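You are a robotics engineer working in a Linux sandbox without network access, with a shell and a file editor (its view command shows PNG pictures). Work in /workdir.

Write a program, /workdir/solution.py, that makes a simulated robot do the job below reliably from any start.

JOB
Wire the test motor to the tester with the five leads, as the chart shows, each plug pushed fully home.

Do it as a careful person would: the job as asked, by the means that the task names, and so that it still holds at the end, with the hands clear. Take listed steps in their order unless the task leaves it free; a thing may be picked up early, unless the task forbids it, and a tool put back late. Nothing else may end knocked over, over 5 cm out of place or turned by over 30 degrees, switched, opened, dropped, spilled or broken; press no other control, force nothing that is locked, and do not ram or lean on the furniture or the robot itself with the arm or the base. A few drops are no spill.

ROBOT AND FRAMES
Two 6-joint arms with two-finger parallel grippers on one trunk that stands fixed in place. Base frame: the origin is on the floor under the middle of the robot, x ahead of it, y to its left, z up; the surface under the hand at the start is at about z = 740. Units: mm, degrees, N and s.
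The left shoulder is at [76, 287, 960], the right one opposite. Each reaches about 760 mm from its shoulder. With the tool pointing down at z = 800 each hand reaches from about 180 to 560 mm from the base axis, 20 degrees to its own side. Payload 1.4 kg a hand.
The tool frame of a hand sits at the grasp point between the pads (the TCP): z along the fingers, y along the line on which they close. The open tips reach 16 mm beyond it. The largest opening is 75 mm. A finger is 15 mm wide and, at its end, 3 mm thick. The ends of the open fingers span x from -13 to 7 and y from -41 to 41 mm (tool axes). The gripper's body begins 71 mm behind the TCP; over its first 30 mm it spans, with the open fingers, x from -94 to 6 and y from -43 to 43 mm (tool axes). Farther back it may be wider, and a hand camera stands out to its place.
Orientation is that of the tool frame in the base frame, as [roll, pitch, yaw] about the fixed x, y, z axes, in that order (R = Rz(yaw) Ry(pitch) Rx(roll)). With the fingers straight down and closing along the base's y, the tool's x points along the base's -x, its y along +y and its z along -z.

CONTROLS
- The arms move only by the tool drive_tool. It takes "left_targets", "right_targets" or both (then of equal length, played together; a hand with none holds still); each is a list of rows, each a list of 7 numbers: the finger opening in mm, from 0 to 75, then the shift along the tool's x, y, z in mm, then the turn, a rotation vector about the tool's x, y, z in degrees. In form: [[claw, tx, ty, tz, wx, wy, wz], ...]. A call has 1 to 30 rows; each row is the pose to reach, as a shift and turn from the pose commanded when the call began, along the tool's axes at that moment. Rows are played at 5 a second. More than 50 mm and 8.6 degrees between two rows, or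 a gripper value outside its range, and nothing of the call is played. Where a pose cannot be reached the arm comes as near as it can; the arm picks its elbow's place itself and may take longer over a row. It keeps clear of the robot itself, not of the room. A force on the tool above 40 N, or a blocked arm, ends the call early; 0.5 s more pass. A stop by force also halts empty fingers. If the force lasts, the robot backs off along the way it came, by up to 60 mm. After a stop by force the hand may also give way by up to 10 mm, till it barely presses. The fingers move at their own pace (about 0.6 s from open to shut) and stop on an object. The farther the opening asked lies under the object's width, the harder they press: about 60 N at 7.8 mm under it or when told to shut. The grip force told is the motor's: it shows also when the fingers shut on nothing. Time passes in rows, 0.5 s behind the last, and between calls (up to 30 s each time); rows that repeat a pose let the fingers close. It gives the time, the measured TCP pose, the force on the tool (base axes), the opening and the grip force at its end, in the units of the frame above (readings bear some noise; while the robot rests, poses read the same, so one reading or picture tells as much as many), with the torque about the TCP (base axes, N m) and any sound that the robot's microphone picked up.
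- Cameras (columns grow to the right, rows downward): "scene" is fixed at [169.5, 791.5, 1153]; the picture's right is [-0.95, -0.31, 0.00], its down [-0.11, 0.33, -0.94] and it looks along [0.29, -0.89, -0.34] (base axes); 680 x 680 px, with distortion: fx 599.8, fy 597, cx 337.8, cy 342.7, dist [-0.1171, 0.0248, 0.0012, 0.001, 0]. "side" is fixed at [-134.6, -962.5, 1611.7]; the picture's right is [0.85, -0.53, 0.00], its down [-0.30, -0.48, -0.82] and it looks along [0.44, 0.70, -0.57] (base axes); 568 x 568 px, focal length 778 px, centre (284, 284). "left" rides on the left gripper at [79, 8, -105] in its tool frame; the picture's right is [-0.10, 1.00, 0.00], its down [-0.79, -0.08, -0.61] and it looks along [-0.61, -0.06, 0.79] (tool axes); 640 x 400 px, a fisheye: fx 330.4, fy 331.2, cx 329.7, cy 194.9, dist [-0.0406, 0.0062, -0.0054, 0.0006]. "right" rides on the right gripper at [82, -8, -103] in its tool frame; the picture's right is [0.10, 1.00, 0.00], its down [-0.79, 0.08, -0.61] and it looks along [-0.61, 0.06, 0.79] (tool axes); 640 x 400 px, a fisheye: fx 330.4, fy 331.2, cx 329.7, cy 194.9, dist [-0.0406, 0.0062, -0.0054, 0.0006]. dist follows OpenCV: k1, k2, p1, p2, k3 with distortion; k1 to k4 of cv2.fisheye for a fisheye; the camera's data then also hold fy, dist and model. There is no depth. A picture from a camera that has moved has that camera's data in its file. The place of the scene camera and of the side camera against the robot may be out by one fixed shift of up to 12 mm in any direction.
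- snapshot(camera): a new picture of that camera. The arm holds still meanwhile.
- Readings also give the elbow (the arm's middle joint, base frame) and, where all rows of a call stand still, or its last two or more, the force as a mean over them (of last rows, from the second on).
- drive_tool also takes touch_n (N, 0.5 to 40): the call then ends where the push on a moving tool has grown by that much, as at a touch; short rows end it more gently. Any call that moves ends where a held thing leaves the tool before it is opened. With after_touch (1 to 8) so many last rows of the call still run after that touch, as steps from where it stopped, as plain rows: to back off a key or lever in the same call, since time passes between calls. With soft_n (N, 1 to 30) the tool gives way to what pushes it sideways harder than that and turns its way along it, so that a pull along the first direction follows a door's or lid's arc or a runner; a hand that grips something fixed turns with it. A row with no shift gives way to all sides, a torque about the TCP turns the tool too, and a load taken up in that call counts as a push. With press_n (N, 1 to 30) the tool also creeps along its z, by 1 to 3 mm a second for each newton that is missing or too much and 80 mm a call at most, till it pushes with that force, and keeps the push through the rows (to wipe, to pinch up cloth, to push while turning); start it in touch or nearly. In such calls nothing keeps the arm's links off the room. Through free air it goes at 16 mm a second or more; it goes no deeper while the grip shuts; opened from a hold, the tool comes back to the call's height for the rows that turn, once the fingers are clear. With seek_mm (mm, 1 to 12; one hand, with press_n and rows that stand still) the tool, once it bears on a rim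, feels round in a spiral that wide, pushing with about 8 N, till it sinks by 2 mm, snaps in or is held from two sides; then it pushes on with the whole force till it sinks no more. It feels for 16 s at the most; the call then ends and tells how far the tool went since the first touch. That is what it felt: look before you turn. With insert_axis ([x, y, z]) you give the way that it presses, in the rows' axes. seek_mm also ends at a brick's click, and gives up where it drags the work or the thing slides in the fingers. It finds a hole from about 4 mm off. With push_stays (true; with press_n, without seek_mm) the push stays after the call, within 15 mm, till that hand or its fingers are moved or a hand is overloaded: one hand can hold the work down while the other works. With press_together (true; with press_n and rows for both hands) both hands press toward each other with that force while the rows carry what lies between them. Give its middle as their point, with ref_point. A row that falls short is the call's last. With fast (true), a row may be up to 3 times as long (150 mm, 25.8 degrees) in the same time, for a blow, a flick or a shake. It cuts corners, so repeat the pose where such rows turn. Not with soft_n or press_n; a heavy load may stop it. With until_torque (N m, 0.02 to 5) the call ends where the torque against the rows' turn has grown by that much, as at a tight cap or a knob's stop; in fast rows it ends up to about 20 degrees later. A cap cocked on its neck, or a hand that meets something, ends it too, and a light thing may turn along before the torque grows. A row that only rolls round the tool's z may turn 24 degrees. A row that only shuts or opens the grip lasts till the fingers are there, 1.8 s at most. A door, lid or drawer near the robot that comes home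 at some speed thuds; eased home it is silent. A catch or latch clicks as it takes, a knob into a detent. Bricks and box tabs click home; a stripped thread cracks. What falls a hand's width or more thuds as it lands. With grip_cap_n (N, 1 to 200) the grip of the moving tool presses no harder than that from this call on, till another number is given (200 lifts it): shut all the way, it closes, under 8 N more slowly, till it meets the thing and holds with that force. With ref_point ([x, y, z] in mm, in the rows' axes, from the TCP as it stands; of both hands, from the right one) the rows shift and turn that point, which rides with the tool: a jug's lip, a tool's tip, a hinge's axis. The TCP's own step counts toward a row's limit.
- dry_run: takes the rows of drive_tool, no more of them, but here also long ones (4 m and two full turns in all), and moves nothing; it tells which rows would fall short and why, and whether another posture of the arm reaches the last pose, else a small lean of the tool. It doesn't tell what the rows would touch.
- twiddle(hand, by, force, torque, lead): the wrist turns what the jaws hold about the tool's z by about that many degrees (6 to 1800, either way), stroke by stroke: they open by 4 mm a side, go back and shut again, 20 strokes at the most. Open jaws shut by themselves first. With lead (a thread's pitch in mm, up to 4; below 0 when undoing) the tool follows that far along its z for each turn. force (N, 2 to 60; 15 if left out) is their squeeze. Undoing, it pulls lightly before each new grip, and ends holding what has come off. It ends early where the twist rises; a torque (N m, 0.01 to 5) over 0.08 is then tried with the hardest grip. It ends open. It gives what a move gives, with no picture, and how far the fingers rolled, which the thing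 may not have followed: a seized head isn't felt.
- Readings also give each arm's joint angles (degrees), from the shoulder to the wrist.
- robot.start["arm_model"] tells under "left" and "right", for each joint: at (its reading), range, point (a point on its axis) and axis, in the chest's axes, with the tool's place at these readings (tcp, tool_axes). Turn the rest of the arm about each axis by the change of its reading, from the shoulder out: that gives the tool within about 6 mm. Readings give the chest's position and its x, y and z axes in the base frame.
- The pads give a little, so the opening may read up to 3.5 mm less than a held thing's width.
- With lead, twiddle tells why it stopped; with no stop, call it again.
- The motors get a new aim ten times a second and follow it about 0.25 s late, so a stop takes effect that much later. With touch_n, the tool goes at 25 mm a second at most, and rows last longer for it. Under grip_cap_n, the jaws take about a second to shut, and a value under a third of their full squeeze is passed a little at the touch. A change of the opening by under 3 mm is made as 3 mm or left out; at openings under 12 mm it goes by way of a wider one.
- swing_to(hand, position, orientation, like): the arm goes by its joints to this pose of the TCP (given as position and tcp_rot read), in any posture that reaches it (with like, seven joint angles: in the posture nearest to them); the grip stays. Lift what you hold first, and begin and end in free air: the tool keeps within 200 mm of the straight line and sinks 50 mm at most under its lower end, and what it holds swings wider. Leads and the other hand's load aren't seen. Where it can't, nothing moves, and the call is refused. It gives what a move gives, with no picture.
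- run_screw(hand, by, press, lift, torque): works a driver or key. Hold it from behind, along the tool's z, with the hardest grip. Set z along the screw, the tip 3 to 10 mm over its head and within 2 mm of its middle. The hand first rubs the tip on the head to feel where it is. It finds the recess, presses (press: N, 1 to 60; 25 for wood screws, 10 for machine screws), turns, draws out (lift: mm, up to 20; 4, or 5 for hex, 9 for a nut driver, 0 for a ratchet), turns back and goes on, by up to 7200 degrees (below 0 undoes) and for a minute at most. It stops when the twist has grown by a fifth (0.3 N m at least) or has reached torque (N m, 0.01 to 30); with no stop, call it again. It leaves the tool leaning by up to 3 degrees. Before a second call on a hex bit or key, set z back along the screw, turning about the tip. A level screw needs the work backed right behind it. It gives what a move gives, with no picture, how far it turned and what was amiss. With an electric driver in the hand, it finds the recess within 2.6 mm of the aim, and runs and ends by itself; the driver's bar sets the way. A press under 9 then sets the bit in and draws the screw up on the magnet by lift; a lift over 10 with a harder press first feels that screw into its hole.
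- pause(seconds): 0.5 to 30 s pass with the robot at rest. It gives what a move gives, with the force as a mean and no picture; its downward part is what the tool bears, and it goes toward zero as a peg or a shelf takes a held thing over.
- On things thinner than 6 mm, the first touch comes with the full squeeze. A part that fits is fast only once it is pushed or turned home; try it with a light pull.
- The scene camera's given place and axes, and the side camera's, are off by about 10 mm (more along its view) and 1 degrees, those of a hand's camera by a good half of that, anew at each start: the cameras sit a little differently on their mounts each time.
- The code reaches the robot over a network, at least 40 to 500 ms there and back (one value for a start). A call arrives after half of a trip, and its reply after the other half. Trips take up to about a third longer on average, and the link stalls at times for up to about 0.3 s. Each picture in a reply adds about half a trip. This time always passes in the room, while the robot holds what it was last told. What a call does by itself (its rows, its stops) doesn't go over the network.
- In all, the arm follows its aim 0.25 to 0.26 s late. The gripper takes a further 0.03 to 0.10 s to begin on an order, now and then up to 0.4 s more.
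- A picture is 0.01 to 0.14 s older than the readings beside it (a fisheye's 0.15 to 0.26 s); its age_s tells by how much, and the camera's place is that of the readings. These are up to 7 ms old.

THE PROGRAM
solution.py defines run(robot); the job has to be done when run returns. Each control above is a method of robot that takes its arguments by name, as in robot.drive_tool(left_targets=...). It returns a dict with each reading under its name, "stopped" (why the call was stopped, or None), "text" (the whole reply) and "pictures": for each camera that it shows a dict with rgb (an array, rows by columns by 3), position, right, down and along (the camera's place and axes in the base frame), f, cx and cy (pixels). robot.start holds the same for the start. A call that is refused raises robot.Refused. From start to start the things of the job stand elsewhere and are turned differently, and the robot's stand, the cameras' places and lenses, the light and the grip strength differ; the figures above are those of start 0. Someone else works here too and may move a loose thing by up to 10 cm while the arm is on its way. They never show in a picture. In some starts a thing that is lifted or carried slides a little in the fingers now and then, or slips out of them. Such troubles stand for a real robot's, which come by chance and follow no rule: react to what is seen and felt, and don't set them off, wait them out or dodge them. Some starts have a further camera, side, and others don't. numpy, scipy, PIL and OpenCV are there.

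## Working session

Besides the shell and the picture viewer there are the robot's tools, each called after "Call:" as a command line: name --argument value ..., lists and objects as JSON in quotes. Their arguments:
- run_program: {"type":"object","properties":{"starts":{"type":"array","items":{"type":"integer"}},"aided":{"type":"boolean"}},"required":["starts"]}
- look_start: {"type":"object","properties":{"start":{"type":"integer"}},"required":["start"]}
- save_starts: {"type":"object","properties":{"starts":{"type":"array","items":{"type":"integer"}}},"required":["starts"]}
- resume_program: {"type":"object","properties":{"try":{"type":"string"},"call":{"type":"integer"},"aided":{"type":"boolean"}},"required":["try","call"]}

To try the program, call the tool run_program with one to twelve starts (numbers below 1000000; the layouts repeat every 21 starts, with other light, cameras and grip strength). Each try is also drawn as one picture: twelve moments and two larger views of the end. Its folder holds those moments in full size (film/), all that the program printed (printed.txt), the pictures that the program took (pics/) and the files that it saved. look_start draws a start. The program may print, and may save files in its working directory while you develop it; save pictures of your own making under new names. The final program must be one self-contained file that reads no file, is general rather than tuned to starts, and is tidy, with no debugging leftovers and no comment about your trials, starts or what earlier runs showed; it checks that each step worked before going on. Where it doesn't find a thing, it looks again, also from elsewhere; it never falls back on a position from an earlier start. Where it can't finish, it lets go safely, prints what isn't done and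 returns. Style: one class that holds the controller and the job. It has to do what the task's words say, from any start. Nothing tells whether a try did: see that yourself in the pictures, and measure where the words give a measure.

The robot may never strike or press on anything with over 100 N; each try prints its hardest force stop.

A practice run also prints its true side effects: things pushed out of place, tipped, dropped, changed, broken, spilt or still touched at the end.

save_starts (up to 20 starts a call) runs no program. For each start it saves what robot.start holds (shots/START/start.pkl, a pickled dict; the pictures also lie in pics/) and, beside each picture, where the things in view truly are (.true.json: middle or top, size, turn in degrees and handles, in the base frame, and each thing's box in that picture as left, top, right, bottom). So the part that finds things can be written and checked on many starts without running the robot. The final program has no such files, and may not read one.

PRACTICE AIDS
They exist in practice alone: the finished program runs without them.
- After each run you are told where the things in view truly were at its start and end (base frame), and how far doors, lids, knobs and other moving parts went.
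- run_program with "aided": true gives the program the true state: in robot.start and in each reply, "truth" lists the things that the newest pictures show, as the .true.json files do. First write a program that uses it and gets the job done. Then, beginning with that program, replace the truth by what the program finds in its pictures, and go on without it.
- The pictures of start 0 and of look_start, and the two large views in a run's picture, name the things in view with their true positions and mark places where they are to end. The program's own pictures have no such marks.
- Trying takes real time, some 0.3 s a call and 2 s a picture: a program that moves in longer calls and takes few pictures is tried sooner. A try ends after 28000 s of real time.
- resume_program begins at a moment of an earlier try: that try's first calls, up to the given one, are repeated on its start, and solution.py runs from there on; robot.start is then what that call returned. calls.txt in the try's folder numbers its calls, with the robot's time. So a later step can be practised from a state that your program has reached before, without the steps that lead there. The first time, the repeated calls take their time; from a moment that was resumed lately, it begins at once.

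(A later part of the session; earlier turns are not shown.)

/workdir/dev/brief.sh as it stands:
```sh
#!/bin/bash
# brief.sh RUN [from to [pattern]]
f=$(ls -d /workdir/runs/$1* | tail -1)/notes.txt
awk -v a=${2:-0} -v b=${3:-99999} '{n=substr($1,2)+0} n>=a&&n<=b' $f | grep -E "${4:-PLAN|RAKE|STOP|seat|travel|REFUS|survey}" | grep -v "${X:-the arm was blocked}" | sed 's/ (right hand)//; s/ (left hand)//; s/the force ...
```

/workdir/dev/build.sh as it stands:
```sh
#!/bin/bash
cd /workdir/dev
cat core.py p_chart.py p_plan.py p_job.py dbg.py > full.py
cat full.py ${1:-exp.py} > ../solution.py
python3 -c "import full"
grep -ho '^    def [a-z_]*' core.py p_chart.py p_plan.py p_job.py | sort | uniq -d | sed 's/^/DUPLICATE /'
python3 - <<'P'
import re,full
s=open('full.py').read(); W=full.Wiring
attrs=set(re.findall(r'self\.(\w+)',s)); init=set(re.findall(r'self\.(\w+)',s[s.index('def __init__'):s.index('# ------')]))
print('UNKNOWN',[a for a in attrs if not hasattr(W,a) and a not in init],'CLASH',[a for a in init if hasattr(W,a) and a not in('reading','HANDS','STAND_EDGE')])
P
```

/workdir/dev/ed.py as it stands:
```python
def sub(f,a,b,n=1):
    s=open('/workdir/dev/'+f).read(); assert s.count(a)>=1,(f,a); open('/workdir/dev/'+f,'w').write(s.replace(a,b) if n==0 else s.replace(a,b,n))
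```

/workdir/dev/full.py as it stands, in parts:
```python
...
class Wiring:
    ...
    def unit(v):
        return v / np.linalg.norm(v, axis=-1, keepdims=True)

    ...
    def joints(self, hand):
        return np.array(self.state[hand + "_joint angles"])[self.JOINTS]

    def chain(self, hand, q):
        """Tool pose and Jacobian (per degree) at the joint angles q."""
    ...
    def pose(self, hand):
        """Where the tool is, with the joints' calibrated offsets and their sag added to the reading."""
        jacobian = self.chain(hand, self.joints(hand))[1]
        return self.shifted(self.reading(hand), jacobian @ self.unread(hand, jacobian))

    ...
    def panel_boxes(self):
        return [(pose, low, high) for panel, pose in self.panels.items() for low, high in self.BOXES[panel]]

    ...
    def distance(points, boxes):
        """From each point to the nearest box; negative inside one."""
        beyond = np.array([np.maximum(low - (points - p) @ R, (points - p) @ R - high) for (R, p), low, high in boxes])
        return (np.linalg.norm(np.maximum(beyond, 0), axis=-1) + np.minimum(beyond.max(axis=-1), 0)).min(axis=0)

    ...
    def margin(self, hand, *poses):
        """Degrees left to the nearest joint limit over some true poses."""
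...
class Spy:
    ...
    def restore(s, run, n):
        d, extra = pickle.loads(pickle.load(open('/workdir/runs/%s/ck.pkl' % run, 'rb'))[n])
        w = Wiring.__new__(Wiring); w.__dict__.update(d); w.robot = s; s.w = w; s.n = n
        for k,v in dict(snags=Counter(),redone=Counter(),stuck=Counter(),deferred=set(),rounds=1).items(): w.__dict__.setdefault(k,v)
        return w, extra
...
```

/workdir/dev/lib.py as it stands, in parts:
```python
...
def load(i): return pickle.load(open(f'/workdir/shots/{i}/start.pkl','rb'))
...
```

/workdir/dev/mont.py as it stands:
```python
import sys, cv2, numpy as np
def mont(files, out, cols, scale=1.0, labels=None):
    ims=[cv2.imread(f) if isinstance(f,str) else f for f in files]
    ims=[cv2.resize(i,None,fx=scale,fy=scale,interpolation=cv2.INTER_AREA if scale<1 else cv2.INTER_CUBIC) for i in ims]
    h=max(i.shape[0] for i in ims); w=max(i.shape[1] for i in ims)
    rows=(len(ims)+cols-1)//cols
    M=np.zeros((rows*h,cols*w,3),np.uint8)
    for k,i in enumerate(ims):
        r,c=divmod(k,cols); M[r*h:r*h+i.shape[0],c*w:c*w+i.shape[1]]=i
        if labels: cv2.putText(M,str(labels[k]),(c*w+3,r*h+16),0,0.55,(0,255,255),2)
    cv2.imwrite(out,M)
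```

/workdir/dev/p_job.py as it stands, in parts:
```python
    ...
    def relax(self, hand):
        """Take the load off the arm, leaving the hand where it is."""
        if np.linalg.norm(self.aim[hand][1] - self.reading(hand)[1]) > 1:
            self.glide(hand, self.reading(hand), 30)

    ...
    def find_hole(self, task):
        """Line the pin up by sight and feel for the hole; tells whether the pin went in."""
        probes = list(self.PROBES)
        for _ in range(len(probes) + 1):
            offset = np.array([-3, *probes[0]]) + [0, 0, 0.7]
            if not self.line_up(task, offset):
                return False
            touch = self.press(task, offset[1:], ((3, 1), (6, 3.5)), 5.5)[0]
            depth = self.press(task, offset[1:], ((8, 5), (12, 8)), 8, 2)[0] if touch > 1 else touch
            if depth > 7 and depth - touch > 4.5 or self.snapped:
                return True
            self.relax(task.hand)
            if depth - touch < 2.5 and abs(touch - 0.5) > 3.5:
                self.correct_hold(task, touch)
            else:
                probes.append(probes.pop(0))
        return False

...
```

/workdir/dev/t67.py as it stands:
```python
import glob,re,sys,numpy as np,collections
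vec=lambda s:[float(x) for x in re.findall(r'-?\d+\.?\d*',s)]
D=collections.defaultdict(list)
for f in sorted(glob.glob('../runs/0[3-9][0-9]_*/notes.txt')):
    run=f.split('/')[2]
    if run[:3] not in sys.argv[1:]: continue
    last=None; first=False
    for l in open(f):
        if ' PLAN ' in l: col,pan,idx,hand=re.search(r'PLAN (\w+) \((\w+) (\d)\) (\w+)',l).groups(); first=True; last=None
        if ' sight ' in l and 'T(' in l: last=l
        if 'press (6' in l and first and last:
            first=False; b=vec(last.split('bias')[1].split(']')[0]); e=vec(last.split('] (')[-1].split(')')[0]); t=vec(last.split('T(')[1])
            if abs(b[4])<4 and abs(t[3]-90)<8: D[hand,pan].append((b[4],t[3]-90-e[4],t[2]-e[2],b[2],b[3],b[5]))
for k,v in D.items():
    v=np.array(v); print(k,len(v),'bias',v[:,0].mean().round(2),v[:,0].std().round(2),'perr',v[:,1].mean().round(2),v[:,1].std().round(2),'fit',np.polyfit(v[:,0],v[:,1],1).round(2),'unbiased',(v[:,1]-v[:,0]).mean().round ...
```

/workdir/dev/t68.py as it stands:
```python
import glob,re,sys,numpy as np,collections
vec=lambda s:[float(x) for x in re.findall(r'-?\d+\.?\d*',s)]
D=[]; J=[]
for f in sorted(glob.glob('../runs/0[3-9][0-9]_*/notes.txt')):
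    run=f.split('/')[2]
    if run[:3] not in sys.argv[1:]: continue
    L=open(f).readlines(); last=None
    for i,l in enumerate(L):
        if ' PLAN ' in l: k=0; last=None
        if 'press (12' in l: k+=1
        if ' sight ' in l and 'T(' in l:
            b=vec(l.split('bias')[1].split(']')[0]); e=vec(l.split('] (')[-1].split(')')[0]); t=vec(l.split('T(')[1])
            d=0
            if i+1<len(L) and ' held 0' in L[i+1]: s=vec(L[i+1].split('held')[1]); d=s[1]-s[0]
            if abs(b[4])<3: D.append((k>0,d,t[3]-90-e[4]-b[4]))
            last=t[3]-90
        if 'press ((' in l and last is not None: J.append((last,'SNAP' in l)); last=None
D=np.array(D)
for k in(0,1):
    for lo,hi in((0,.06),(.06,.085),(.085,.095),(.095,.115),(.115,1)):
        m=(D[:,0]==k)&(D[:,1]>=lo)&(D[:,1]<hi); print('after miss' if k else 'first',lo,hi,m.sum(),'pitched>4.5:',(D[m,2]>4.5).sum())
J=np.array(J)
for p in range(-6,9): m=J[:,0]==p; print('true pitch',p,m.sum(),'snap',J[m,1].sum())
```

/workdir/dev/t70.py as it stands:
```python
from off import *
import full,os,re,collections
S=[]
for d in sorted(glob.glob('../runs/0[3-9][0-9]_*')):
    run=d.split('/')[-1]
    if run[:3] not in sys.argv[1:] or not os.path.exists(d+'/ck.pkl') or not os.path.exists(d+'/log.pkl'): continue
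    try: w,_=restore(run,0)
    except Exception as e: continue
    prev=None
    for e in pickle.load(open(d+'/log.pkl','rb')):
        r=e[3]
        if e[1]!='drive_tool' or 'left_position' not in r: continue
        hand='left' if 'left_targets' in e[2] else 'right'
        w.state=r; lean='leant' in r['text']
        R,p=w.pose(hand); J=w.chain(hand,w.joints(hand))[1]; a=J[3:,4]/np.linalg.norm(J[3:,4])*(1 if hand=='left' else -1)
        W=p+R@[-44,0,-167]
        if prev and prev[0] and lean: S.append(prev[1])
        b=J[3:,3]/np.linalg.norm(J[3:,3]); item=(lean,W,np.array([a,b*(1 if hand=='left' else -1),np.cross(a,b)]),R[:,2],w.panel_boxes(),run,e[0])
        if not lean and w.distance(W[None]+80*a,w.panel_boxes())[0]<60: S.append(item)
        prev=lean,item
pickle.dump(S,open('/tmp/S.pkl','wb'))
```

```bash
cd /workdir/dev; python3 - <<'E'
from ed import sub
sub('p_job.py','''[0] if touch > 1 else touch
''','''[0] if 1 < touch < 12 else touch
''')
sub('p_job.py','''            self.relax(task.hand)
            if depth - touch < 2.5 and abs(touch - 0.5) > 3.5:''','''            self.relax(task.hand)
            if touch > 12:
                break
            if depth - touch < 2.5 and abs(touch - 0.5) > 3.5:''')
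E
./build.sh; sed -n '/def find_hole/,/def push_home/p' p_job.py
```

```text
UNKNOWN [] CLASH []
    def find_hole(self, task):
        """Line the pin up by sight and feel for the hole; tells whether the pin went in."""
        probes = list(self.PROBES)
        for _ in range(len(probes) + 1):
            offset = np.array([-3, *probes[0]]) + [0, 0, 0.7]
            if not self.line_up(task, offset):
                return False
            touch = self.press(task, offset[1:], ((3, 1), (6, 3.5)), 5.5)[0]
            depth = self.press(task, offset[1:], ((8, 5), (12, 8)), 8, 2)[0] if 1 < touch < 12 else touch
            if depth > 7 and depth - touch > 4.5 or self.snapped:
                return True
            self.relax(task.hand)
            if touch > 12:
                break
            if depth - touch < 2.5 and abs(touch - 0.5) > 3.5:
                self.correct_hold(task, touch)
            else:
                probes.append(probes.pop(0))
        return False

    def push_home(self, task, forces):
```

Call:
run_program --starts '[194,179,170,186,152,161,212,213,221,226,237,222]' --aided true

```text
start 194: the program ran to its end; ended at 1303 s after 750 calls; force stops 0; side effects: none; picture: runs/043_start194/film.png
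truly, at the start (base frame, mm): brown lead middle [314.0, -15.0, 743.0]; brown plug middle [307.0, 252.0, 746.0], turned 1.0 degrees; brown plug middle [303.0, -282.0, 746.0], turned 173.0 degrees; blue lead middle [182.0, -90.0, 742.0]; blue plug middle [185.0, 184.0, 746.0], turned -15.0 degrees; blue plug middle [179.0, -364.0, 746.0], turned -164.0 degrees; green lead middle [370.0, -152.0, 744.0]; green plug middle [395.0, 118.0, 746.0], turned -4.0 degrees; green plug middle [342.0, -420.0, 746.0], turned 180.0 degrees; red lead middle [249.0, -149.0, 742.0]; red plug middle [246.0, 125.0, 746.0], turned -172.0 degrees; red plug middle [253.0, -423.0, 746.0], turned -154.0 degrees; yellow lead middle [294.0, -52.0, 745.0]; yellow plug middle [253.0, 210.0, 746.0], turned 179.0 degrees; yellow plug middle [370.0, -310.0, 747.0], turned 9.0 degrees
truly, at the end (base frame, mm): brown lead middle [298.0, -31.0, 758.0]; brown plug middle [419.0, 125.0, 785.0], turned -92.0 degrees; brown plug middle [419.0, -192.0, 785.0], turned 73.0 degrees; blue lead middle [296.0, -72.0, 760.0]; blue plug middle [419.0, 80.0, 785.0], turned 90.0 degrees; blue plug middle [419.0, -147.0, 785.0], turned 90.0 degrees; green lead middle [310.0, -147.0, 757.0]; green plug middle [419.0, 35.0, 785.0], turned 90.0 degrees; green plug middle [419.0, -327.0, 785.0], turned 90.0 degrees; red lead middle [288.0, -140.0, 759.0]; red plug middle [419.0, -10.0, 785.0], turned 113.0 degrees; red plug middle [419.0, -282.0, 785.0], turned 95.0 degrees; yellow lead middle [297.0, -112.0, 762.0]; yellow plug middle [419.0, -55.0, 785.0], turned -90.0 degrees; yellow plug middle [419.0, -237.0, 785.0], turned -94.0 degrees; yellow t-shirt middle [425.0, -736.0, 775.0], its own corners (two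 of the hem, then the upper outer ends) [[430.0, -656.0, 742.0], [448.0, -731.0, 741.0], [327.0, -753.0, 741.0], [498.0, -676.0, 743.0]], the middle of its top edge [373.0, -828.0, 742.0], 17% lying open
10 filled {'m2': 1, 'm4': 2} rounds 2

start 179: the program ran to its end; ended at 953 s after 548 calls; force stops 0; side effects: none; picture: runs/043_start179/film.png
truly, at the start (base frame, mm): brown lead middle [390.0, -101.0, 742.0]; brown plug middle [399.0, 173.0, 746.0], turned -24.0 degrees; brown plug middle [380.0, -375.0, 746.0], turned -48.0 degrees; blue lead middle [200.0, -195.0, 742.0]; blue plug middle [208.0, 78.0, 746.0], turned -16.0 degrees; blue plug middle [193.0, -469.0, 746.0], turned -165.0 degrees; green lead middle [397.0, -238.0, 743.0]; green plug middle [359.0, 26.0, 746.0], turned -180.0 degrees; green plug middle [428.0, -507.0, 746.0], turned -173.0 degrees; red lead middle [252.0, -125.0, 742.0]; red plug middle [253.0, 149.0, 746.0], turned -44.0 degrees; red plug middle [251.0, -399.0, 746.0], turned -144.0 degrees; yellow lead middle [342.0, -162.0, 742.0]; yellow plug middle [348.0, 111.0, 746.0], turned -177.0 degrees; yellow plug middle [337.0, -436.0, 746.0], turned -4.0 degrees
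truly, at the end (base frame, mm): brown lead middle [322.0, -107.0, 759.0]; brown plug middle [419.0, 75.0, 785.0], turned 90.0 degrees; brown plug middle [419.0, -242.0, 785.0], turned 96.0 degrees; blue lead middle [288.0, -94.0, 759.0]; blue plug middle [419.0, 30.0, 785.0], turned -91.0 degrees; blue plug middle [418.0, -197.0, 785.0], turned 91.0 degrees; green lead middle [314.0, -202.0, 759.0]; green plug middle [419.0, -15.0, 785.0], turned 91.0 degrees; green plug middle [419.0, -377.0, 785.0], turned 90.0 degrees; red lead middle [291.0, -185.0, 758.0]; red plug middle [419.0, -60.0, 785.0], turned 84.0 degrees; red plug middle [419.0, -332.0, 785.0], turned 84.0 degrees; yellow lead middle [326.0, -190.0, 760.0]; yellow plug middle [419.0, -105.0, 785.0], turned -88.0 degrees; yellow plug middle [419.0, -287.0, 785.0], turned 90.0 degrees; yellow t-shirt middle [425.0, -786.0, 775.0], its own corners (two of the hem, then the upper outer ends) [[430.0, -706.0, 742.0], [448.0, -782.0, 741.0], [327.0, -803.0, 741.0], [498.0, -726.0, 743.0]], the middle of its top edge [372.0, -878.0, 742.0], 17% lying open
10 filled {} rounds 2

start 170: the program ran to its end; ended at 969 s after 575 calls; force stops 0; side effects: none; picture: runs/043_start170/film.png
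truly, at the start (base frame, mm): brown lead middle [378.0, -31.0, 742.0]; brown plug middle [352.0, 242.0, 746.0], turned -19.0 degrees; brown plug middle [403.0, -303.0, 746.0], turned -32.0 degrees; blue lead middle [192.0, -171.0, 742.0]; blue plug middle [179.0, 103.0, 746.0], turned -9.0 degrees; blue plug middle [206.0, -445.0, 746.0], turned -148.0 degrees; green lead middle [364.0, -182.0, 742.0]; green plug middle [353.0, 92.0, 746.0], turned -6.0 degrees; green plug middle [376.0, -456.0, 746.0], turned -160.0 degrees; red lead middle [250.0, -74.0, 743.0]; red plug middle [258.0, 199.0, 746.0], turned -178.0 degrees; red plug middle [201.0, -338.0, 750.0], turned -37.0 degrees; yellow lead middle [265.0, -163.0, 743.0]; yellow plug middle [288.0, 107.0, 746.0], turned -7.0 degrees; yellow plug middle [247.0, -435.0, 746.0], turned -19.0 degrees
truly, at the end (base frame, mm): brown lead middle [300.0, -81.0, 757.0]; brown plug middle [419.0, 75.0, 785.0], turned 111.0 degrees; brown plug middle [419.0, -242.0, 785.0], turned -84.0 degrees; blue lead middle [290.0, -99.0, 758.0]; blue plug middle [419.0, 30.0, 785.0], turned -90.0 degrees; blue plug middle [419.0, -197.0, 785.0], turned -90.0 degrees; green lead middle [309.0, -195.0, 758.0]; green plug middle [419.0, -15.0, 785.0], turned -114.0 degrees; green plug middle [419.0, -377.0, 785.0], turned 93.0 degrees; red lead middle [290.0, -189.0, 758.0]; red plug middle [419.0, -60.0, 785.0], turned 89.0 degrees; red plug middle [419.0, -332.0, 785.0], turned 90.0 degrees; yellow lead middle [280.0, -184.0, 760.0]; yellow plug middle [419.0, -105.0, 785.0], turned -92.0 degrees; yellow plug middle [419.0, -287.0, 785.0], turned 94.0 degrees; yellow t-shirt middle [425.0, -786.0, 775.0], its own corners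 (two of the hem, then the upper outer ends) [[430.0, -706.0, 742.0], [448.0, -781.0, 741.0], [327.0, -803.0, 741.0], [498.0, -726.0, 743.0]], the middle of its top edge [373.0, -878.0, 742.0], 17% lying open
10 filled {} rounds 2

start 186: the program ran to its end; ended at 911 s after 542 calls; force stops 0; side effects: none; picture: runs/043_start186/film.png
truly, at the start (base frame, mm): brown lead middle [423.0, -36.0, 742.0]; brown plug middle [418.0, 238.0, 746.0], turned -169.0 degrees; brown plug middle [426.0, -310.0, 747.0], turned 8.0 degrees; blue lead middle [305.0, -20.0, 742.0]; blue plug middle [312.0, 253.0, 746.0], turned -16.0 degrees; blue plug middle [298.0, -294.0, 746.0], turned -165.0 degrees; green lead middle [497.0, -19.0, 742.0]; green plug middle [477.0, 254.0, 746.0], turned -4.0 degrees; green plug middle [519.0, -292.0, 746.0], turned -158.0 degrees; red lead middle [374.0, 24.0, 742.0]; red plug middle [386.0, 297.0, 746.0], turned -24.0 degrees; red plug middle [363.0, -250.0, 746.0], turned -150.0 degrees; yellow lead middle [415.0, -168.0, 742.0]; yellow plug middle [400.0, 105.0, 746.0], turned -172.0 degrees; yellow plug middle [437.0, -441.0, 746.0], turned -8.0 degrees
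truly, at the end (base frame, mm): brown lead middle [398.0, 12.0, 758.0]; brown plug middle [519.0, 175.0, 785.0], turned 77.0 degrees; brown plug middle [519.0, -142.0, 785.0], turned 86.0 degrees; blue lead middle [384.0, 14.0, 760.0]; blue plug middle [519.0, 130.0, 785.0], turned -53.0 degrees; blue plug middle [519.0, -97.0, 785.0], turned -87.0 degrees; green lead middle [411.0, -91.0, 756.0]; green plug middle [519.0, 85.0, 785.0], turned 90.0 degrees; green plug middle [519.0, -277.0, 785.0], turned -59.0 degrees; red lead middle [388.0, -97.0, 758.0]; red plug middle [519.0, 40.0, 785.0], turned 90.0 degrees; red plug middle [519.0, -232.0, 785.0], turned 86.0 degrees; yellow lead middle [425.0, -97.0, 763.0]; yellow plug middle [519.0, -5.0, 785.0], turned -90.0 degrees; yellow plug middle [519.0, -187.0, 785.0], turned -90.0 degrees; yellow t-shirt middle [525.0, -686.0, 775.0], its own corners (two of the hem, then the upper outer ends) [[530.0, -606.0, 742.0], [548.0, -682.0, 741.0], [427.0, -703.0, 741.0], [598.0, -626.0, 743.0]], the middle of its top edge [472.0, -778.0, 742.0], 17% lying open
10 filled {'m4': 1, 't2': 1} rounds 2

start 152: the program ran to its end; ended at 1078 s after 625 calls; force stops 0; side effects: none; picture: runs/043_start152/film.png
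truly, at the start (base frame, mm): brown lead middle [314.0, -15.0, 743.0]; brown plug middle [307.0, 252.0, 746.0], turned 1.0 degrees; brown plug middle [303.0, -282.0, 746.0], turned 173.0 degrees; blue lead middle [182.0, -90.0, 742.0]; blue plug middle [185.0, 184.0, 746.0], turned -15.0 degrees; blue plug middle [179.0, -364.0, 746.0], turned -164.0 degrees; green lead middle [370.0, -152.0, 744.0]; green plug middle [395.0, 118.0, 746.0], turned -4.0 degrees; green plug middle [342.0, -421.0, 746.0], turned 180.0 degrees; red lead middle [249.0, -149.0, 742.0]; red plug middle [246.0, 125.0, 746.0], turned -172.0 degrees; red plug middle [253.0, -423.0, 746.0], turned -154.0 degrees; yellow lead middle [294.0, -52.0, 745.0]; yellow plug middle [253.0, 210.0, 746.0], turned 179.0 degrees; yellow plug middle [370.0, -310.0, 747.0], turned 9.0 degrees
truly, at the end (base frame, mm): brown lead middle [300.0, -37.0, 759.0]; brown plug middle [419.0, 125.0, 785.0], turned -91.0 degrees; brown plug middle [419.0, -192.0, 785.0], turned 82.0 degrees; blue lead middle [319.0, -27.0, 758.0]; blue plug middle [419.0, 80.0, 785.0], turned 90.0 degrees; blue plug middle [419.0, -147.0, 785.0], turned 90.0 degrees; green lead middle [310.0, -142.0, 757.0]; green plug middle [419.0, 35.0, 785.0], turned 90.0 degrees; green plug middle [419.0, -327.0, 785.0], turned 88.0 degrees; red lead middle [289.0, -147.0, 761.0]; red plug middle [419.0, -10.0, 785.0], turned 72.0 degrees; red plug middle [419.0, -282.0, 785.0], turned 90.0 degrees; yellow lead middle [305.0, -102.0, 761.0]; yellow plug middle [419.0, -55.0, 785.0], turned -91.0 degrees; yellow plug middle [419.0, -237.0, 785.0], turned -150.0 degrees; yellow t-shirt middle [425.0, -736.0, 775.0], its own corners (two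 of the hem, then the upper outer ends) [[430.0, -656.0, 742.0], [448.0, -732.0, 741.0], [327.0, -753.0, 741.0], [498.0, -676.0, 743.0]], the middle of its top edge [372.0, -828.0, 742.0], 17% lying open
10 filled {'m1': 1, 'm4': 1, 't3': 1} rounds 2

start 161: the program ran to its end; ended at 854 s after 448 calls; force stops 0; side effects: none; picture: runs/043_start161/film.png
truly, at the start (base frame, mm): brown lead middle [462.0, -63.0, 743.0]; brown plug middle [414.0, 206.0, 746.0], turned -1.0 degrees; brown plug middle [522.0, -330.0, 746.0], turned -177.0 degrees; blue lead middle [292.0, -169.0, 742.0]; blue plug middle [282.0, 105.0, 746.0], turned -12.0 degrees; blue plug middle [302.0, -442.0, 746.0], turned -162.0 degrees; green lead middle [495.0, -198.0, 742.0]; green plug middle [499.0, 76.0, 746.0], turned -7.0 degrees; green plug middle [491.0, -472.0, 746.0], turned -165.0 degrees; red lead middle [319.0, 21.0, 742.0]; red plug middle [286.0, 293.0, 746.0], turned -37.0 degrees; red plug middle [352.0, -251.0, 746.0], turned -137.0 degrees; yellow lead middle [371.0, -144.0, 742.0]; yellow plug middle [368.0, 130.0, 746.0], turned -162.0 degrees; yellow plug middle [373.0, -418.0, 746.0], turned -11.0 degrees
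truly, at the end (base frame, mm): brown lead middle [397.0, -38.0, 758.0]; brown plug middle [519.0, 125.0, 785.0], turned 91.0 degrees; brown plug middle [519.0, -192.0, 785.0], turned 91.0 degrees; blue lead middle [384.0, -39.0, 759.0]; blue plug middle [519.0, 80.0, 785.0], turned -172.0 degrees; blue plug middle [519.0, -147.0, 785.0], turned 90.0 degrees; green lead middle [408.0, -146.0, 757.0]; green plug middle [519.0, 35.0, 785.0], turned -88.0 degrees; green plug middle [519.0, -327.0, 785.0], turned 91.0 degrees; red lead middle [389.0, -146.0, 761.0]; red plug middle [519.0, -10.0, 785.0], turned -88.0 degrees; red plug middle [519.0, -282.0, 785.0], turned 60.0 degrees; yellow lead middle [379.0, -156.0, 759.0]; yellow plug middle [519.0, -55.0, 785.0], turned -99.0 degrees; yellow plug middle [519.0, -237.0, 785.0], turned 94.0 degrees; yellow t-shirt middle [525.0, -736.0, 775.0], its own corners (two of the hem, then the upper outer ends) [[530.0, -656.0, 742.0], [548.0, -732.0, 741.0], [427.0, -753.0, 741.0], [598.0, -676.0, 743.0]], the middle of its top edge [472.0, -828.0, 742.0], 17% lying open
10 filled {} rounds 2

start 212: the program ran to its end; ended at 891 s after 522 calls; force stops 0; side effects: none; picture: runs/043_start212/film.png
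truly, at the start (base frame, mm): brown lead middle [378.0, -31.0, 742.0]; brown plug middle [352.0, 242.0, 746.0], turned -19.0 degrees; brown plug middle [403.0, -303.0, 746.0], turned -32.0 degrees; blue lead middle [192.0, -171.0, 742.0]; blue plug middle [179.0, 103.0, 746.0], turned -9.0 degrees; blue plug middle [206.0, -445.0, 746.0], turned -148.0 degrees; green lead middle [364.0, -182.0, 742.0]; green plug middle [353.0, 92.0, 746.0], turned -6.0 degrees; green plug middle [376.0, -456.0, 746.0], turned -160.0 degrees; red lead middle [250.0, -74.0, 743.0]; red plug middle [258.0, 199.0, 746.0], turned -178.0 degrees; red plug middle [201.0, -338.0, 750.0], turned -37.0 degrees; yellow lead middle [265.0, -163.0, 743.0]; yellow plug middle [288.0, 107.0, 746.0], turned -7.0 degrees; yellow plug middle [247.0, -435.0, 746.0], turned -19.0 degrees
truly, at the end (base frame, mm): brown lead middle [298.0, -83.0, 757.0]; brown plug middle [419.0, 75.0, 785.0], turned 91.0 degrees; brown plug middle [419.0, -242.0, 785.0], turned 78.0 degrees; blue lead middle [287.0, -92.0, 758.0]; blue plug middle [419.0, 30.0, 785.0], turned -91.0 degrees; blue plug middle [419.0, -197.0, 785.0], turned 100.0 degrees; green lead middle [309.0, -195.0, 758.0]; green plug middle [419.0, -15.0, 785.0], turned -104.0 degrees; green plug middle [419.0, -377.0, 785.0], turned -88.0 degrees; red lead middle [288.0, -189.0, 760.0]; red plug middle [419.0, -60.0, 785.0], turned -137.0 degrees; red plug middle [419.0, -332.0, 785.0], turned -111.0 degrees; yellow lead middle [280.0, -193.0, 759.0]; yellow plug middle [419.0, -105.0, 785.0], turned -96.0 degrees; yellow plug middle [419.0, -287.0, 785.0], turned -70.0 degrees; yellow t-shirt middle [425.0, -786.0, 775.0], its own corners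 (two of the hem, then the upper outer ends) [[430.0, -706.0, 742.0], [448.0, -781.0, 741.0], [327.0, -803.0, 741.0], [498.0, -726.0, 743.0]], the middle of its top edge [373.0, -878.0, 742.0], 17% lying open
10 filled {} rounds 2

start 213: the program ran to its end; ended at 1129 s after 626 calls; force stops 0; side effects: none; picture: runs/043_start213/film.png
truly, at the start (base frame, mm): brown lead middle [410.0, -254.0, 742.0]; brown plug middle [387.0, 19.0, 746.0], turned -161.0 degrees; brown plug middle [431.0, -526.0, 746.0], turned -4.0 degrees; blue lead middle [242.0, -79.0, 742.0]; blue plug middle [281.0, 192.0, 746.0], turned -22.0 degrees; blue plug middle [203.0, -350.0, 746.0], turned -172.0 degrees; green lead middle [370.0, -113.0, 742.0]; green plug middle [345.0, 160.0, 746.0], turned -3.0 degrees; green plug middle [380.0, -387.0, 746.0], turned -170.0 degrees; red lead middle [202.0, -169.0, 742.0]; red plug middle [220.0, 104.0, 746.0], turned -48.0 degrees; red plug middle [184.0, -443.0, 746.0], turned -148.0 degrees; yellow lead middle [319.0, -230.0, 742.0]; yellow plug middle [279.0, 41.0, 746.0], turned -155.0 degrees; yellow plug middle [358.0, -501.0, 746.0], turned -3.0 degrees
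truly, at the end (base frame, mm): brown lead middle [322.0, -118.0, 759.0]; brown plug middle [419.0, 75.0, 785.0], turned 90.0 degrees; brown plug middle [419.0, -242.0, 785.0], turned 90.0 degrees; blue lead middle [284.0, -86.0, 758.0]; blue plug middle [419.0, 30.0, 785.0], turned 91.0 degrees; blue plug middle [418.0, -197.0, 785.0], turned 84.0 degrees; green lead middle [325.0, -187.0, 756.0]; green plug middle [419.0, -15.0, 785.0], turned -89.0 degrees; green plug middle [419.0, -377.0, 785.0], turned 91.0 degrees; red lead middle [308.0, -182.0, 762.0]; red plug middle [419.0, -60.0, 785.0], turned -91.0 degrees; red plug middle [419.0, -332.0, 785.0], turned -90.0 degrees; yellow lead middle [280.0, -203.0, 757.0]; yellow plug middle [419.0, -105.0, 785.0], turned -119.0 degrees; yellow plug middle [419.0, -287.0, 785.0], turned 88.0 degrees; yellow t-shirt middle [425.0, -786.0, 775.0], its own corners (two of the hem, then the upper outer ends) [[430.0, -706.0, 742.0], [448.0, -781.0, 741.0], [327.0, -803.0, 741.0], [498.0, -726.0, 743.0]], the middle of its top edge [373.0, -878.0, 742.0], 17% lying open
10 filled {'t3': 1} rounds 2

start 221: the program ran to its end; ended at 830 s after 469 calls; force stops 0; side effects: none; picture: runs/043_start221/film.png
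truly, at the start (base frame, mm): brown lead middle [390.0, -101.0, 742.0]; brown plug middle [399.0, 173.0, 746.0], turned -24.0 degrees; brown plug middle [380.0, -374.0, 746.0], turned -48.0 degrees; blue lead middle [200.0, -195.0, 742.0]; blue plug middle [208.0, 78.0, 746.0], turned -16.0 degrees; blue plug middle [193.0, -469.0, 746.0], turned -165.0 degrees; green lead middle [397.0, -238.0, 743.0]; green plug middle [359.0, 27.0, 746.0], turned -180.0 degrees; green plug middle [428.0, -506.0, 746.0], turned -173.0 degrees; red lead middle [252.0, -125.0, 742.0]; red plug middle [253.0, 149.0, 746.0], turned -44.0 degrees; red plug middle [251.0, -399.0, 746.0], turned -144.0 degrees; yellow lead middle [343.0, -162.0, 742.0]; yellow plug middle [348.0, 112.0, 746.0], turned -177.0 degrees; yellow plug middle [337.0, -436.0, 746.0], turned -4.0 degrees
truly, at the end (base frame, mm): brown lead middle [302.0, -89.0, 760.0]; brown plug middle [419.0, 75.0, 785.0], turned -92.0 degrees; brown plug middle [419.0, -242.0, 785.0], turned 82.0 degrees; blue lead middle [284.0, -91.0, 760.0]; blue plug middle [419.0, 30.0, 785.0], turned -90.0 degrees; blue plug middle [418.0, -197.0, 785.0], turned -89.0 degrees; green lead middle [307.0, -193.0, 757.0]; green plug middle [419.0, -15.0, 785.0], turned -92.0 degrees; green plug middle [419.0, -377.0, 785.0], turned 86.0 degrees; red lead middle [291.0, -179.0, 757.0]; red plug middle [419.0, -60.0, 785.0], turned 90.0 degrees; red plug middle [419.0, -332.0, 785.0], turned 59.0 degrees; yellow lead middle [308.0, -195.0, 760.0]; yellow plug middle [419.0, -105.0, 785.0], turned -86.0 degrees; yellow plug middle [419.0, -287.0, 785.0], turned 91.0 degrees; yellow t-shirt middle [425.0, -786.0, 775.0], its own corners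 (two of the hem, then the upper outer ends) [[430.0, -706.0, 742.0], [448.0, -781.0, 741.0], [327.0, -803.0, 741.0], [498.0, -726.0, 743.0]], the middle of its top edge [373.0, -878.0, 742.0], 17% lying open
10 filled {} rounds 2

start 226: the program ran to its end; ended at 828 s after 511 calls; force stops 0; side effects: none; picture: runs/043_start226/film.png
truly, at the start (base frame, mm): brown lead middle [507.0, -58.0, 742.0]; brown plug middle [511.0, 215.0, 746.0], turned -19.0 degrees; brown plug middle [519.0, -332.0, 746.0], turned -19.0 degrees; blue lead middle [330.0, -205.0, 742.0]; blue plug middle [316.0, 68.0, 746.0], turned -11.0 degrees; blue plug middle [344.0, -479.0, 746.0], turned -161.0 degrees; green lead middle [473.0, -162.0, 742.0]; green plug middle [446.0, 111.0, 746.0], turned -3.0 degrees; green plug middle [500.0, -435.0, 746.0], turned -158.0 degrees; red lead middle [279.0, -30.0, 742.0]; red plug middle [277.0, 244.0, 746.0], turned -44.0 degrees; red plug middle [281.0, -304.0, 746.0], turned -144.0 degrees; yellow lead middle [395.0, -160.0, 742.0]; yellow plug middle [399.0, 114.0, 746.0], turned -164.0 degrees; yellow plug middle [389.0, -434.0, 746.0], turned -13.0 degrees
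truly, at the end (base frame, mm): brown lead middle [401.0, -32.0, 757.0]; brown plug middle [519.0, 125.0, 785.0], turned -147.0 degrees; brown plug middle [519.0, -192.0, 785.0], turned 90.0 degrees; blue lead middle [384.0, -38.0, 760.0]; blue plug middle [519.0, 80.0, 785.0], turned -94.0 degrees; blue plug middle [519.0, -147.0, 785.0], turned 97.0 degrees; green lead middle [409.0, -142.0, 758.0]; green plug middle [519.0, 35.0, 785.0], turned -103.0 degrees; green plug middle [519.0, -327.0, 785.0], turned 90.0 degrees; red lead middle [391.0, -133.0, 758.0]; red plug middle [519.0, -10.0, 785.0], turned 88.0 degrees; red plug middle [519.0, -282.0, 785.0], turned 86.0 degrees; yellow lead middle [383.0, -160.0, 757.0]; yellow plug middle [519.0, -55.0, 785.0], turned -93.0 degrees; yellow plug middle [519.0, -237.0, 785.0], turned 113.0 degrees; yellow t-shirt middle [525.0, -736.0, 775.0], its own corners (two of the hem, then the upper outer ends) [[530.0, -656.0, 742.0], [548.0, -732.0, 741.0], [427.0, -753.0, 741.0], [598.0, -676.0, 743.0]], the middle of its top edge [472.0, -828.0, 742.0], 17% lying open
10 filled {} rounds 2

start 237: the program ran to its end; ended at 1325 s after 730 calls; force stops 0; side effects: none; picture: runs/043_start237/film.png
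truly, at the start (base frame, mm): brown lead middle [500.0, -168.0, 742.0]; brown plug middle [523.0, 103.0, 746.0], turned -10.0 degrees; brown plug middle [487.0, -441.0, 746.0], turned -156.0 degrees; blue lead middle [293.0, 4.0, 742.0]; blue plug middle [297.0, 278.0, 746.0], turned -15.0 degrees; blue plug middle [288.0, -270.0, 746.0], turned -165.0 degrees; green lead middle [485.0, 11.0, 743.0]; green plug middle [537.0, 279.0, 746.0], turned -13.0 degrees; green plug middle [435.0, -259.0, 746.0], turned 173.0 degrees; red lead middle [329.0, -100.0, 742.0]; red plug middle [329.0, 174.0, 746.0], turned -44.0 degrees; red plug middle [329.0, -374.0, 746.0], turned -144.0 degrees; yellow lead middle [435.0, 46.0, 742.0]; yellow plug middle [379.0, 313.0, 746.0], turned -155.0 degrees; yellow plug middle [489.0, -222.0, 746.0], turned 4.0 degrees
truly, at the end (base frame, mm): brown lead middle [409.0, 2.0, 758.0]; brown plug middle [519.0, 175.0, 785.0], turned -95.0 degrees; brown plug middle [519.0, -142.0, 785.0], turned 90.0 degrees; blue lead middle [385.0, -5.0, 759.0]; blue plug middle [519.0, 130.0, 785.0], turned 157.0 degrees; blue plug middle [519.0, -97.0, 785.0], turned 85.0 degrees; green lead middle [409.0, -92.0, 757.0]; green plug middle [519.0, 85.0, 785.0], turned -89.0 degrees; green plug middle [519.0, -277.0, 785.0], turned -90.0 degrees; red lead middle [389.0, -101.0, 759.0]; red plug middle [519.0, 40.0, 785.0], turned -97.0 degrees; red plug middle [519.0, -232.0, 785.0], turned 90.0 degrees; yellow lead middle [411.0, -36.0, 760.0]; yellow plug middle [519.0, -5.0, 785.0], turned 88.0 degrees; yellow plug middle [519.0, -187.0, 785.0], turned 73.0 degrees; yellow t-shirt middle [525.0, -686.0, 775.0], its own corners (two of the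 hem, then the upper outer ends) [[530.0, -606.0, 742.0], [548.0, -682.0, 741.0], [427.0, -703.0, 741.0], [598.0, -626.0, 743.0]], the middle of its top edge [472.0, -778.0, 742.0], 17% lying open
10 filled {'t2': 2, 'm0': 2} rounds 2

start 222: the program ran to its end; ended at 865 s after 437 calls; force stops 0; side effects: none; picture: runs/043_start222/film.png
truly, at the start (base frame, mm): brown lead middle [411.0, -87.0, 742.0]; brown plug middle [397.0, 187.0, 746.0], turned -32.0 degrees; brown plug middle [424.0, -360.0, 746.0], turned -36.0 degrees; blue lead middle [297.0, -135.0, 742.0]; blue plug middle [310.0, 138.0, 746.0], turned -17.0 degrees; blue plug middle [283.0, -409.0, 746.0], turned -166.0 degrees; green lead middle [483.0, -222.0, 743.0]; green plug middle [454.0, 45.0, 746.0], turned 179.0 degrees; green plug middle [526.0, -490.0, 746.0], turned -171.0 degrees; red lead middle [463.0, -248.0, 742.0]; red plug middle [491.0, 25.0, 746.0], turned -164.0 degrees; red plug middle [438.0, -521.0, 746.0], turned -168.0 degrees; yellow lead middle [395.0, -215.0, 742.0]; yellow plug middle [401.0, 58.0, 746.0], turned 178.0 degrees; yellow plug middle [389.0, -489.0, 746.0], turned -11.0 degrees
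truly, at the end (base frame, mm): brown lead middle [398.0, -86.0, 759.0]; brown plug middle [519.0, 75.0, 785.0], turned -81.0 degrees; brown plug middle [519.0, -242.0, 785.0], turned -88.0 degrees; blue lead middle [384.0, -88.0, 759.0]; blue plug middle [519.0, 30.0, 785.0], turned -82.0 degrees; blue plug middle [519.0, -197.0, 785.0], turned -83.0 degrees; green lead middle [407.0, -197.0, 758.0]; green plug middle [519.0, -15.0, 785.0], turned -92.0 degrees; green plug middle [519.0, -377.0, 785.0], turned 91.0 degrees; red lead middle [400.0, -196.0, 760.0]; red plug middle [519.0, -60.0, 785.0], turned -90.0 degrees; red plug middle [519.0, -332.0, 785.0], turned 92.0 degrees; yellow lead middle [382.0, -192.0, 758.0]; yellow plug middle [519.0, -105.0, 785.0], turned -94.0 degrees; yellow plug middle [519.0, -287.0, 785.0], turned 97.0 degrees; yellow t-shirt middle [525.0, -786.0, 775.0], its own corners (two of the hem, then the upper outer ends) [[530.0, -706.0, 742.0], [548.0, -781.0, 741.0], [427.0, -803.0, 741.0], [598.0, -726.0, 743.0]], the middle of its top edge [473.0, -878.0, 742.0], 17% lying open
10 filled {} rounds 2
```

```bash
cd /workdir/dev; cp ../solution.py ../sol_043.py; python3 t69.py 043; python3 outc.py 043 | tail -4; python3 t67.py 043; python3 t68.py 043 | grep -v " 0 snap"; grep -h "STOP" ../runs/043_*/notes.txt | grep -v "the arm was blocked$" | cut -c1-160
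```

```text
043_start152 102 left ('forearm', '17') [84.0, 56.0, 42.0, 29.0, 21.0] [250.0, 37.0, 768.0] [-0.38, 0.26, -0.89] 7 19
119 stopped in row # (# hand): the arm was blocked; the commanded pose is now the measured one
7 the # forearm leant on something, up to # N
all [('ok', 120), ('shift', 39), ('slid', 3), ('falsein', 3), ('nohole', 2), ('snag', 2), ('phantom', 1), ('notseated', 1), ('nodown', 1)]
first [('slid', 3), ('nohole', 2), ('snag', 2), ('falsein', 2), ('phantom', 1)]
('right', 'motor') 63 bias 0.01 0.04 perr 0.18 0.78 fit [1.51 0.16] unbiased 0.17 0.78 | zerr 0.05 0.76 [-0.41  0.05] | roll,yaw sd [0.18 0.41]
('right', 'tester') 52 bias -0.01 0.04 perr 0.82 0.78 fit [4.38 0.85] unbiased 0.83 0.77 | zerr 0.37 0.68 [4.64 0.39] | roll,yaw sd [0.18 0.19]
('left', 'tester') 9 bias -0.03 0.05 perr 1.16 1.2 fit [-2.17  1.08] unbiased 1.19 1.2 | zerr 0.89 0.57 [3.33 1.  ] | roll,yaw sd [0.15 0.33]
('left', 'motor') 3 bias -0.03 0.05 perr 1.9 0.67 fit [3. 2.] unbiased 1.93 0.66 | zerr 0.33 0.94 [-10.  -0.] | roll,yaw sd [0.14 0.33]
first 0 0.06 514 pitched>4.5: 1
first 0.06 0.085 5 pitched>4.5: 2
first 0.085 0.095 0 pitched>4.5: 0
first 0.095 0.115 1 pitched>4.5: 1
first 0.115 1 1 pitched>4.5: 1
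after miss 0 0.06 49 pitched>4.5: 5
after miss 0.06 0.085 13 pitched>4.5: 13
after miss 0.085 0.095 0 pitched>4.5: 0
after miss 0.095 0.115 0 pitched>4.5: 0
after miss 0.115 1 0 pitched>4.5: 0
true pitch -3 1 snap 1.0
true pitch -2 1 snap 0.0
true pitch -1 6 snap 4.0
true pitch 0 48 snap 46.0
true pitch 1 53 snap 52.0
true pitch 2 6 snap 6.0
true pitch 3 4 snap 2.0
true pitch 4 3 snap 0.0
#396 STOP right None ["row 9 (row 9: the arm would meet the robots body; short by 13.0 mm and 2.0 degrees)"]
#399 STOP right None ["row 4 (row 4: the arm would meet the robots body; short by 7.0 mm and 0.0 degrees)"]
#400 STOP right None ["row 1 (row 1: the arm would meet the robots body; short by 3.0 mm and 0.0 degrees)"]
#401 STOP right None ["row 1 (row 1: the arm would meet the robots body; short by 5.0 mm and 0.0 degrees)"]
#402 STOP right None ["row 1 (row 1: the arm would meet the robots body; short by 5.0 mm and 0.0 degrees)"]
#403 STOP right None ["row 1 (row 1: the arm would meet the robots body; short by 5.0 mm and 0.0 degrees)"]
#404 STOP right None ["row 1 (row 1: the arm would meet the robots body; short by 4.0 mm and 0.0 degrees)"]
#405 STOP right None ["row 1 (row 1: the arm would meet the robots body; short by 4.0 mm and 0.0 degrees)"]
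```

```bash
cd /workdir/dev; W=170 ./brief.sh 043_start152 85 108 '.' | grep -v scan; f=$(grep -l "would meet" ../runs/043_*/notes.txt); echo $f; W=150 ./brief.sh $(basename $(dirname $f)) 362 412 '.' | grep -v "scan\|would meet"; python3 - <<'E'
from off import *
import full
w,_=restore('043_start152',0)
log={e[0]:e for e in pickle.load(open('../runs/043_start152/log.pkl','rb'))}
for n in range(96,106):
    r=log[n][3]
    if 'left_position' in r:
        w.state=r; pose=w.pose('left'); J=w.chain('left',w.joints('left'))[1]; a,b=w.unit(J[3:,4]),w.unit(J[3:,3]); W=pose[1]+pose[0]@w.WRIST
        print(n,pose[1].round(),'margin %.1f'%w.margin('left',pose),w.joints('left').round(),[round(float(w.distance(W+k*a+m*np.cross(a,b),w.panel_boxes()))) for k,m in((70,-15),(80,0),(90,0))],'leant' in r['text'],(W+80*a).round(),a.round(2))
print(w.panels)
E
```

```text
#86 spot 0.73 0.95 92 (180 71 745 y101 p-0.2) T(193 71 747 t90) 0
#90 down -1.5 [-2.3 1.8 3. 0.5 0.6 0.1] [-0.9 1.9 4.3]
#91 gap 29.9 [15.7 0. 8.2] [180. -70.4]
#102 down -10.5 [-4.4 -0.1 2.6 0.7 0.4 -0.7] [-0.6 -0.6 5.1]
#104 MARK left
#108 PLAN brown (motor 1) right {180 15 0 0 0 0 23 4.4 35.2} (([ 350.9 -175.8 746.5]) (-66.89944773193604)) False
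../runs/043_start194/notes.txt
#364 sight 6 False tip [-3.2 1.5 0.9] bias [ 1. -0.4 1.6 0.2 -0. -0.2] (392 -321 786 y1 p0.2) T(399 -326 787 t94)
#365 press (6 3.5) tip [ 2.7 0.3 -1.4] 
#366 press (12 8) tip [11.3 0.6 0.1] 
#367 press ((17.276388704441832) 24) tip [13.4 -0.7 0.8] 
#370 seat (motor 4) green 20 7 0.71 3.8 (408 -322 785 y1 p0) T(416 -327 785 t91)
#376 press ((18.199516313308997) 24) tip [12. 0.5 0.4] 
#379 seat (motor 4) green 20 7 0.70 3.9 (408 -322 785 y1 p0) T(415 -327 785 t90)
#385 press ((18.60000096334178) 26) tip [12.8 -0.5 0.5] 
#388 seat (motor 4) green 20 7 0.69 3.5 (408 -322 785 y1 p0) T(416 -327 785 t90)
#394 press (8 -8) tip [ 8.8 0.3 -2.5] 
#396 press (8 -16) tip [-69.7 4.7 -42.9] 
#405 down -10.5 [ 7.5 -1.2 15.6 -0.2 1.7 -0.5] [-1 -0.6 0.4]
#407 MARK right
#412 PLAN green (motor 4) right {0 15 0 0 0 0 23 2.3 15.9} (([ 331.1 -483.3 746.5]) (-31.46570781836883)) False
96 [254.  36. 786.] margin 12.4 [49. 58. 72. 72. 82. 15.] [38, 35, 29] True [398. -82. 886.] [ 0.6 -0.7 -0.4]
97 [254.  37. 787.] margin 11.5 [49. 59. 72. 72. 82. 15.] [37, 34, 27] True [398. -81. 885.] [ 0.6 -0.7 -0.4]
98 [252.  36. 783.] margin 12.7 [49. 59. 72. 72. 82. 15.] [37, 33, 26] True [396. -84. 880.] [ 0.6 -0.7 -0.4]
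99 [252.  36. 781.] margin 12.5 [49. 60. 72. 72. 82. 15.] [37, 32, 25] True [396. -84. 879.] [ 0.6 -0.7 -0.4]
100 [252.  35. 780.] margin 12.9 [49. 60. 72. 72. 82. 15.] [37, 32, 26] True [395. -84. 878.] [ 0.6 -0.7 -0.4]
101 [252.  35. 779.] margin 12.7 [49. 60. 72. 71. 82. 15.] [37, 32, 25] True [395. -85. 877.] [ 0.6 -0.7 -0.4]
102 [250.  37. 768.] margin 14.5 [49. 61. 72. 71. 82. 15.] [38, 29, 23] True [393. -84. 863.] [ 0.6 -0.7 -0.4]
103 [250.  37. 770.] margin 14.6 [50. 61. 72. 71. 82. 15.] [39, 29, 24] False [393. -85. 865.] [ 0.6 -0.7 -0.4]
104 [254.  39. 794.] margin 11.8 [49. 58. 72. 74. 82. 15.] [39, 38, 31] False [399. -80. 890.] [ 0.6 -0.7 -0.4]
105 [230. 178. 959.] margin 16.5 [ 30.  -4. 113.  69.  88.  30.] [266, 278, 276] False [ 346.  138. 1128.] [ 0.9 -0.5  0. ]
{'tester': (array([[ 1., -0.,  0.],
       [ 0.,  1.,  0.],
       [ 0.,  0.,  1.]]), array([420.9,  39.2, 785. ])), 'motor': (array([[ 1., -0.,  0.],
       [ 0.,  1.,  0.],
       [ 0.,  0.,  1.]]), array([ 422.9, -232.8,  785. ]))}
```

```bash
cd /workdir/dev; python3 t70.py 031 033 037 040 042 043; cat > t71.py <<'E'
from off import *
import full,itertools
S=pickle.load(open('/tmp/S.pkl','rb')); L=np.array([s[0] for s in S])
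G=np.array(list(itertools.product(range(40,101,5),range(-20,31,5),range(-40,21,5))),float)
D=np.array([full.Wiring.distance(s[1]+G@s[2],s[4]) for s in S])
top=D[L].max(0); bad=(D[~L]<top+1).sum(0)
for j in np.argsort(bad)[:10]: print(G[j],'contact',np.percentile(D[L,j],[0,50,90,100]).round(0),'free',np.sort(D[~L,j])[[0,5,20,50]].round(0),bad[j])
E
python3 t71.py
```

```text
[ 75.  10. -15.] contact [12. 24. 27. 28.] free [19. 24. 27. 29.] 48
[ 70.  10. -15.] contact [12. 25. 29. 31.] free [21. 28. 29. 32.] 48
[ 75.  10. -10.] contact [17. 28. 30. 32.] free [23. 26. 29. 32.] 54
[ 65.  15. -15.] contact [12. 27. 31. 34.] free [25. 30. 32. 34.] 60
[ 70.  10. -10.] contact [17. 30. 33. 34.] free [26. 30. 32. 34.] 62
[ 65.  10. -10.] contact [18. 32. 35. 37.] free [28. 33. 35. 37.] 68
[ 70.  15. -10.] contact [16. 30. 33. 35.] free [25. 29. 32. 35.] 70
[ 85.   5. -15.] contact [15. 21. 24. 25.] free [17. 17. 20. 24.] 71
[ 75.   5. -10.] contact [19. 28. 31. 32.] free [23. 26. 28. 31.] 72
[ 60.  10. -10.] contact [19. 33. 38. 40.] free [32. 34. 37. 40.] 72
```

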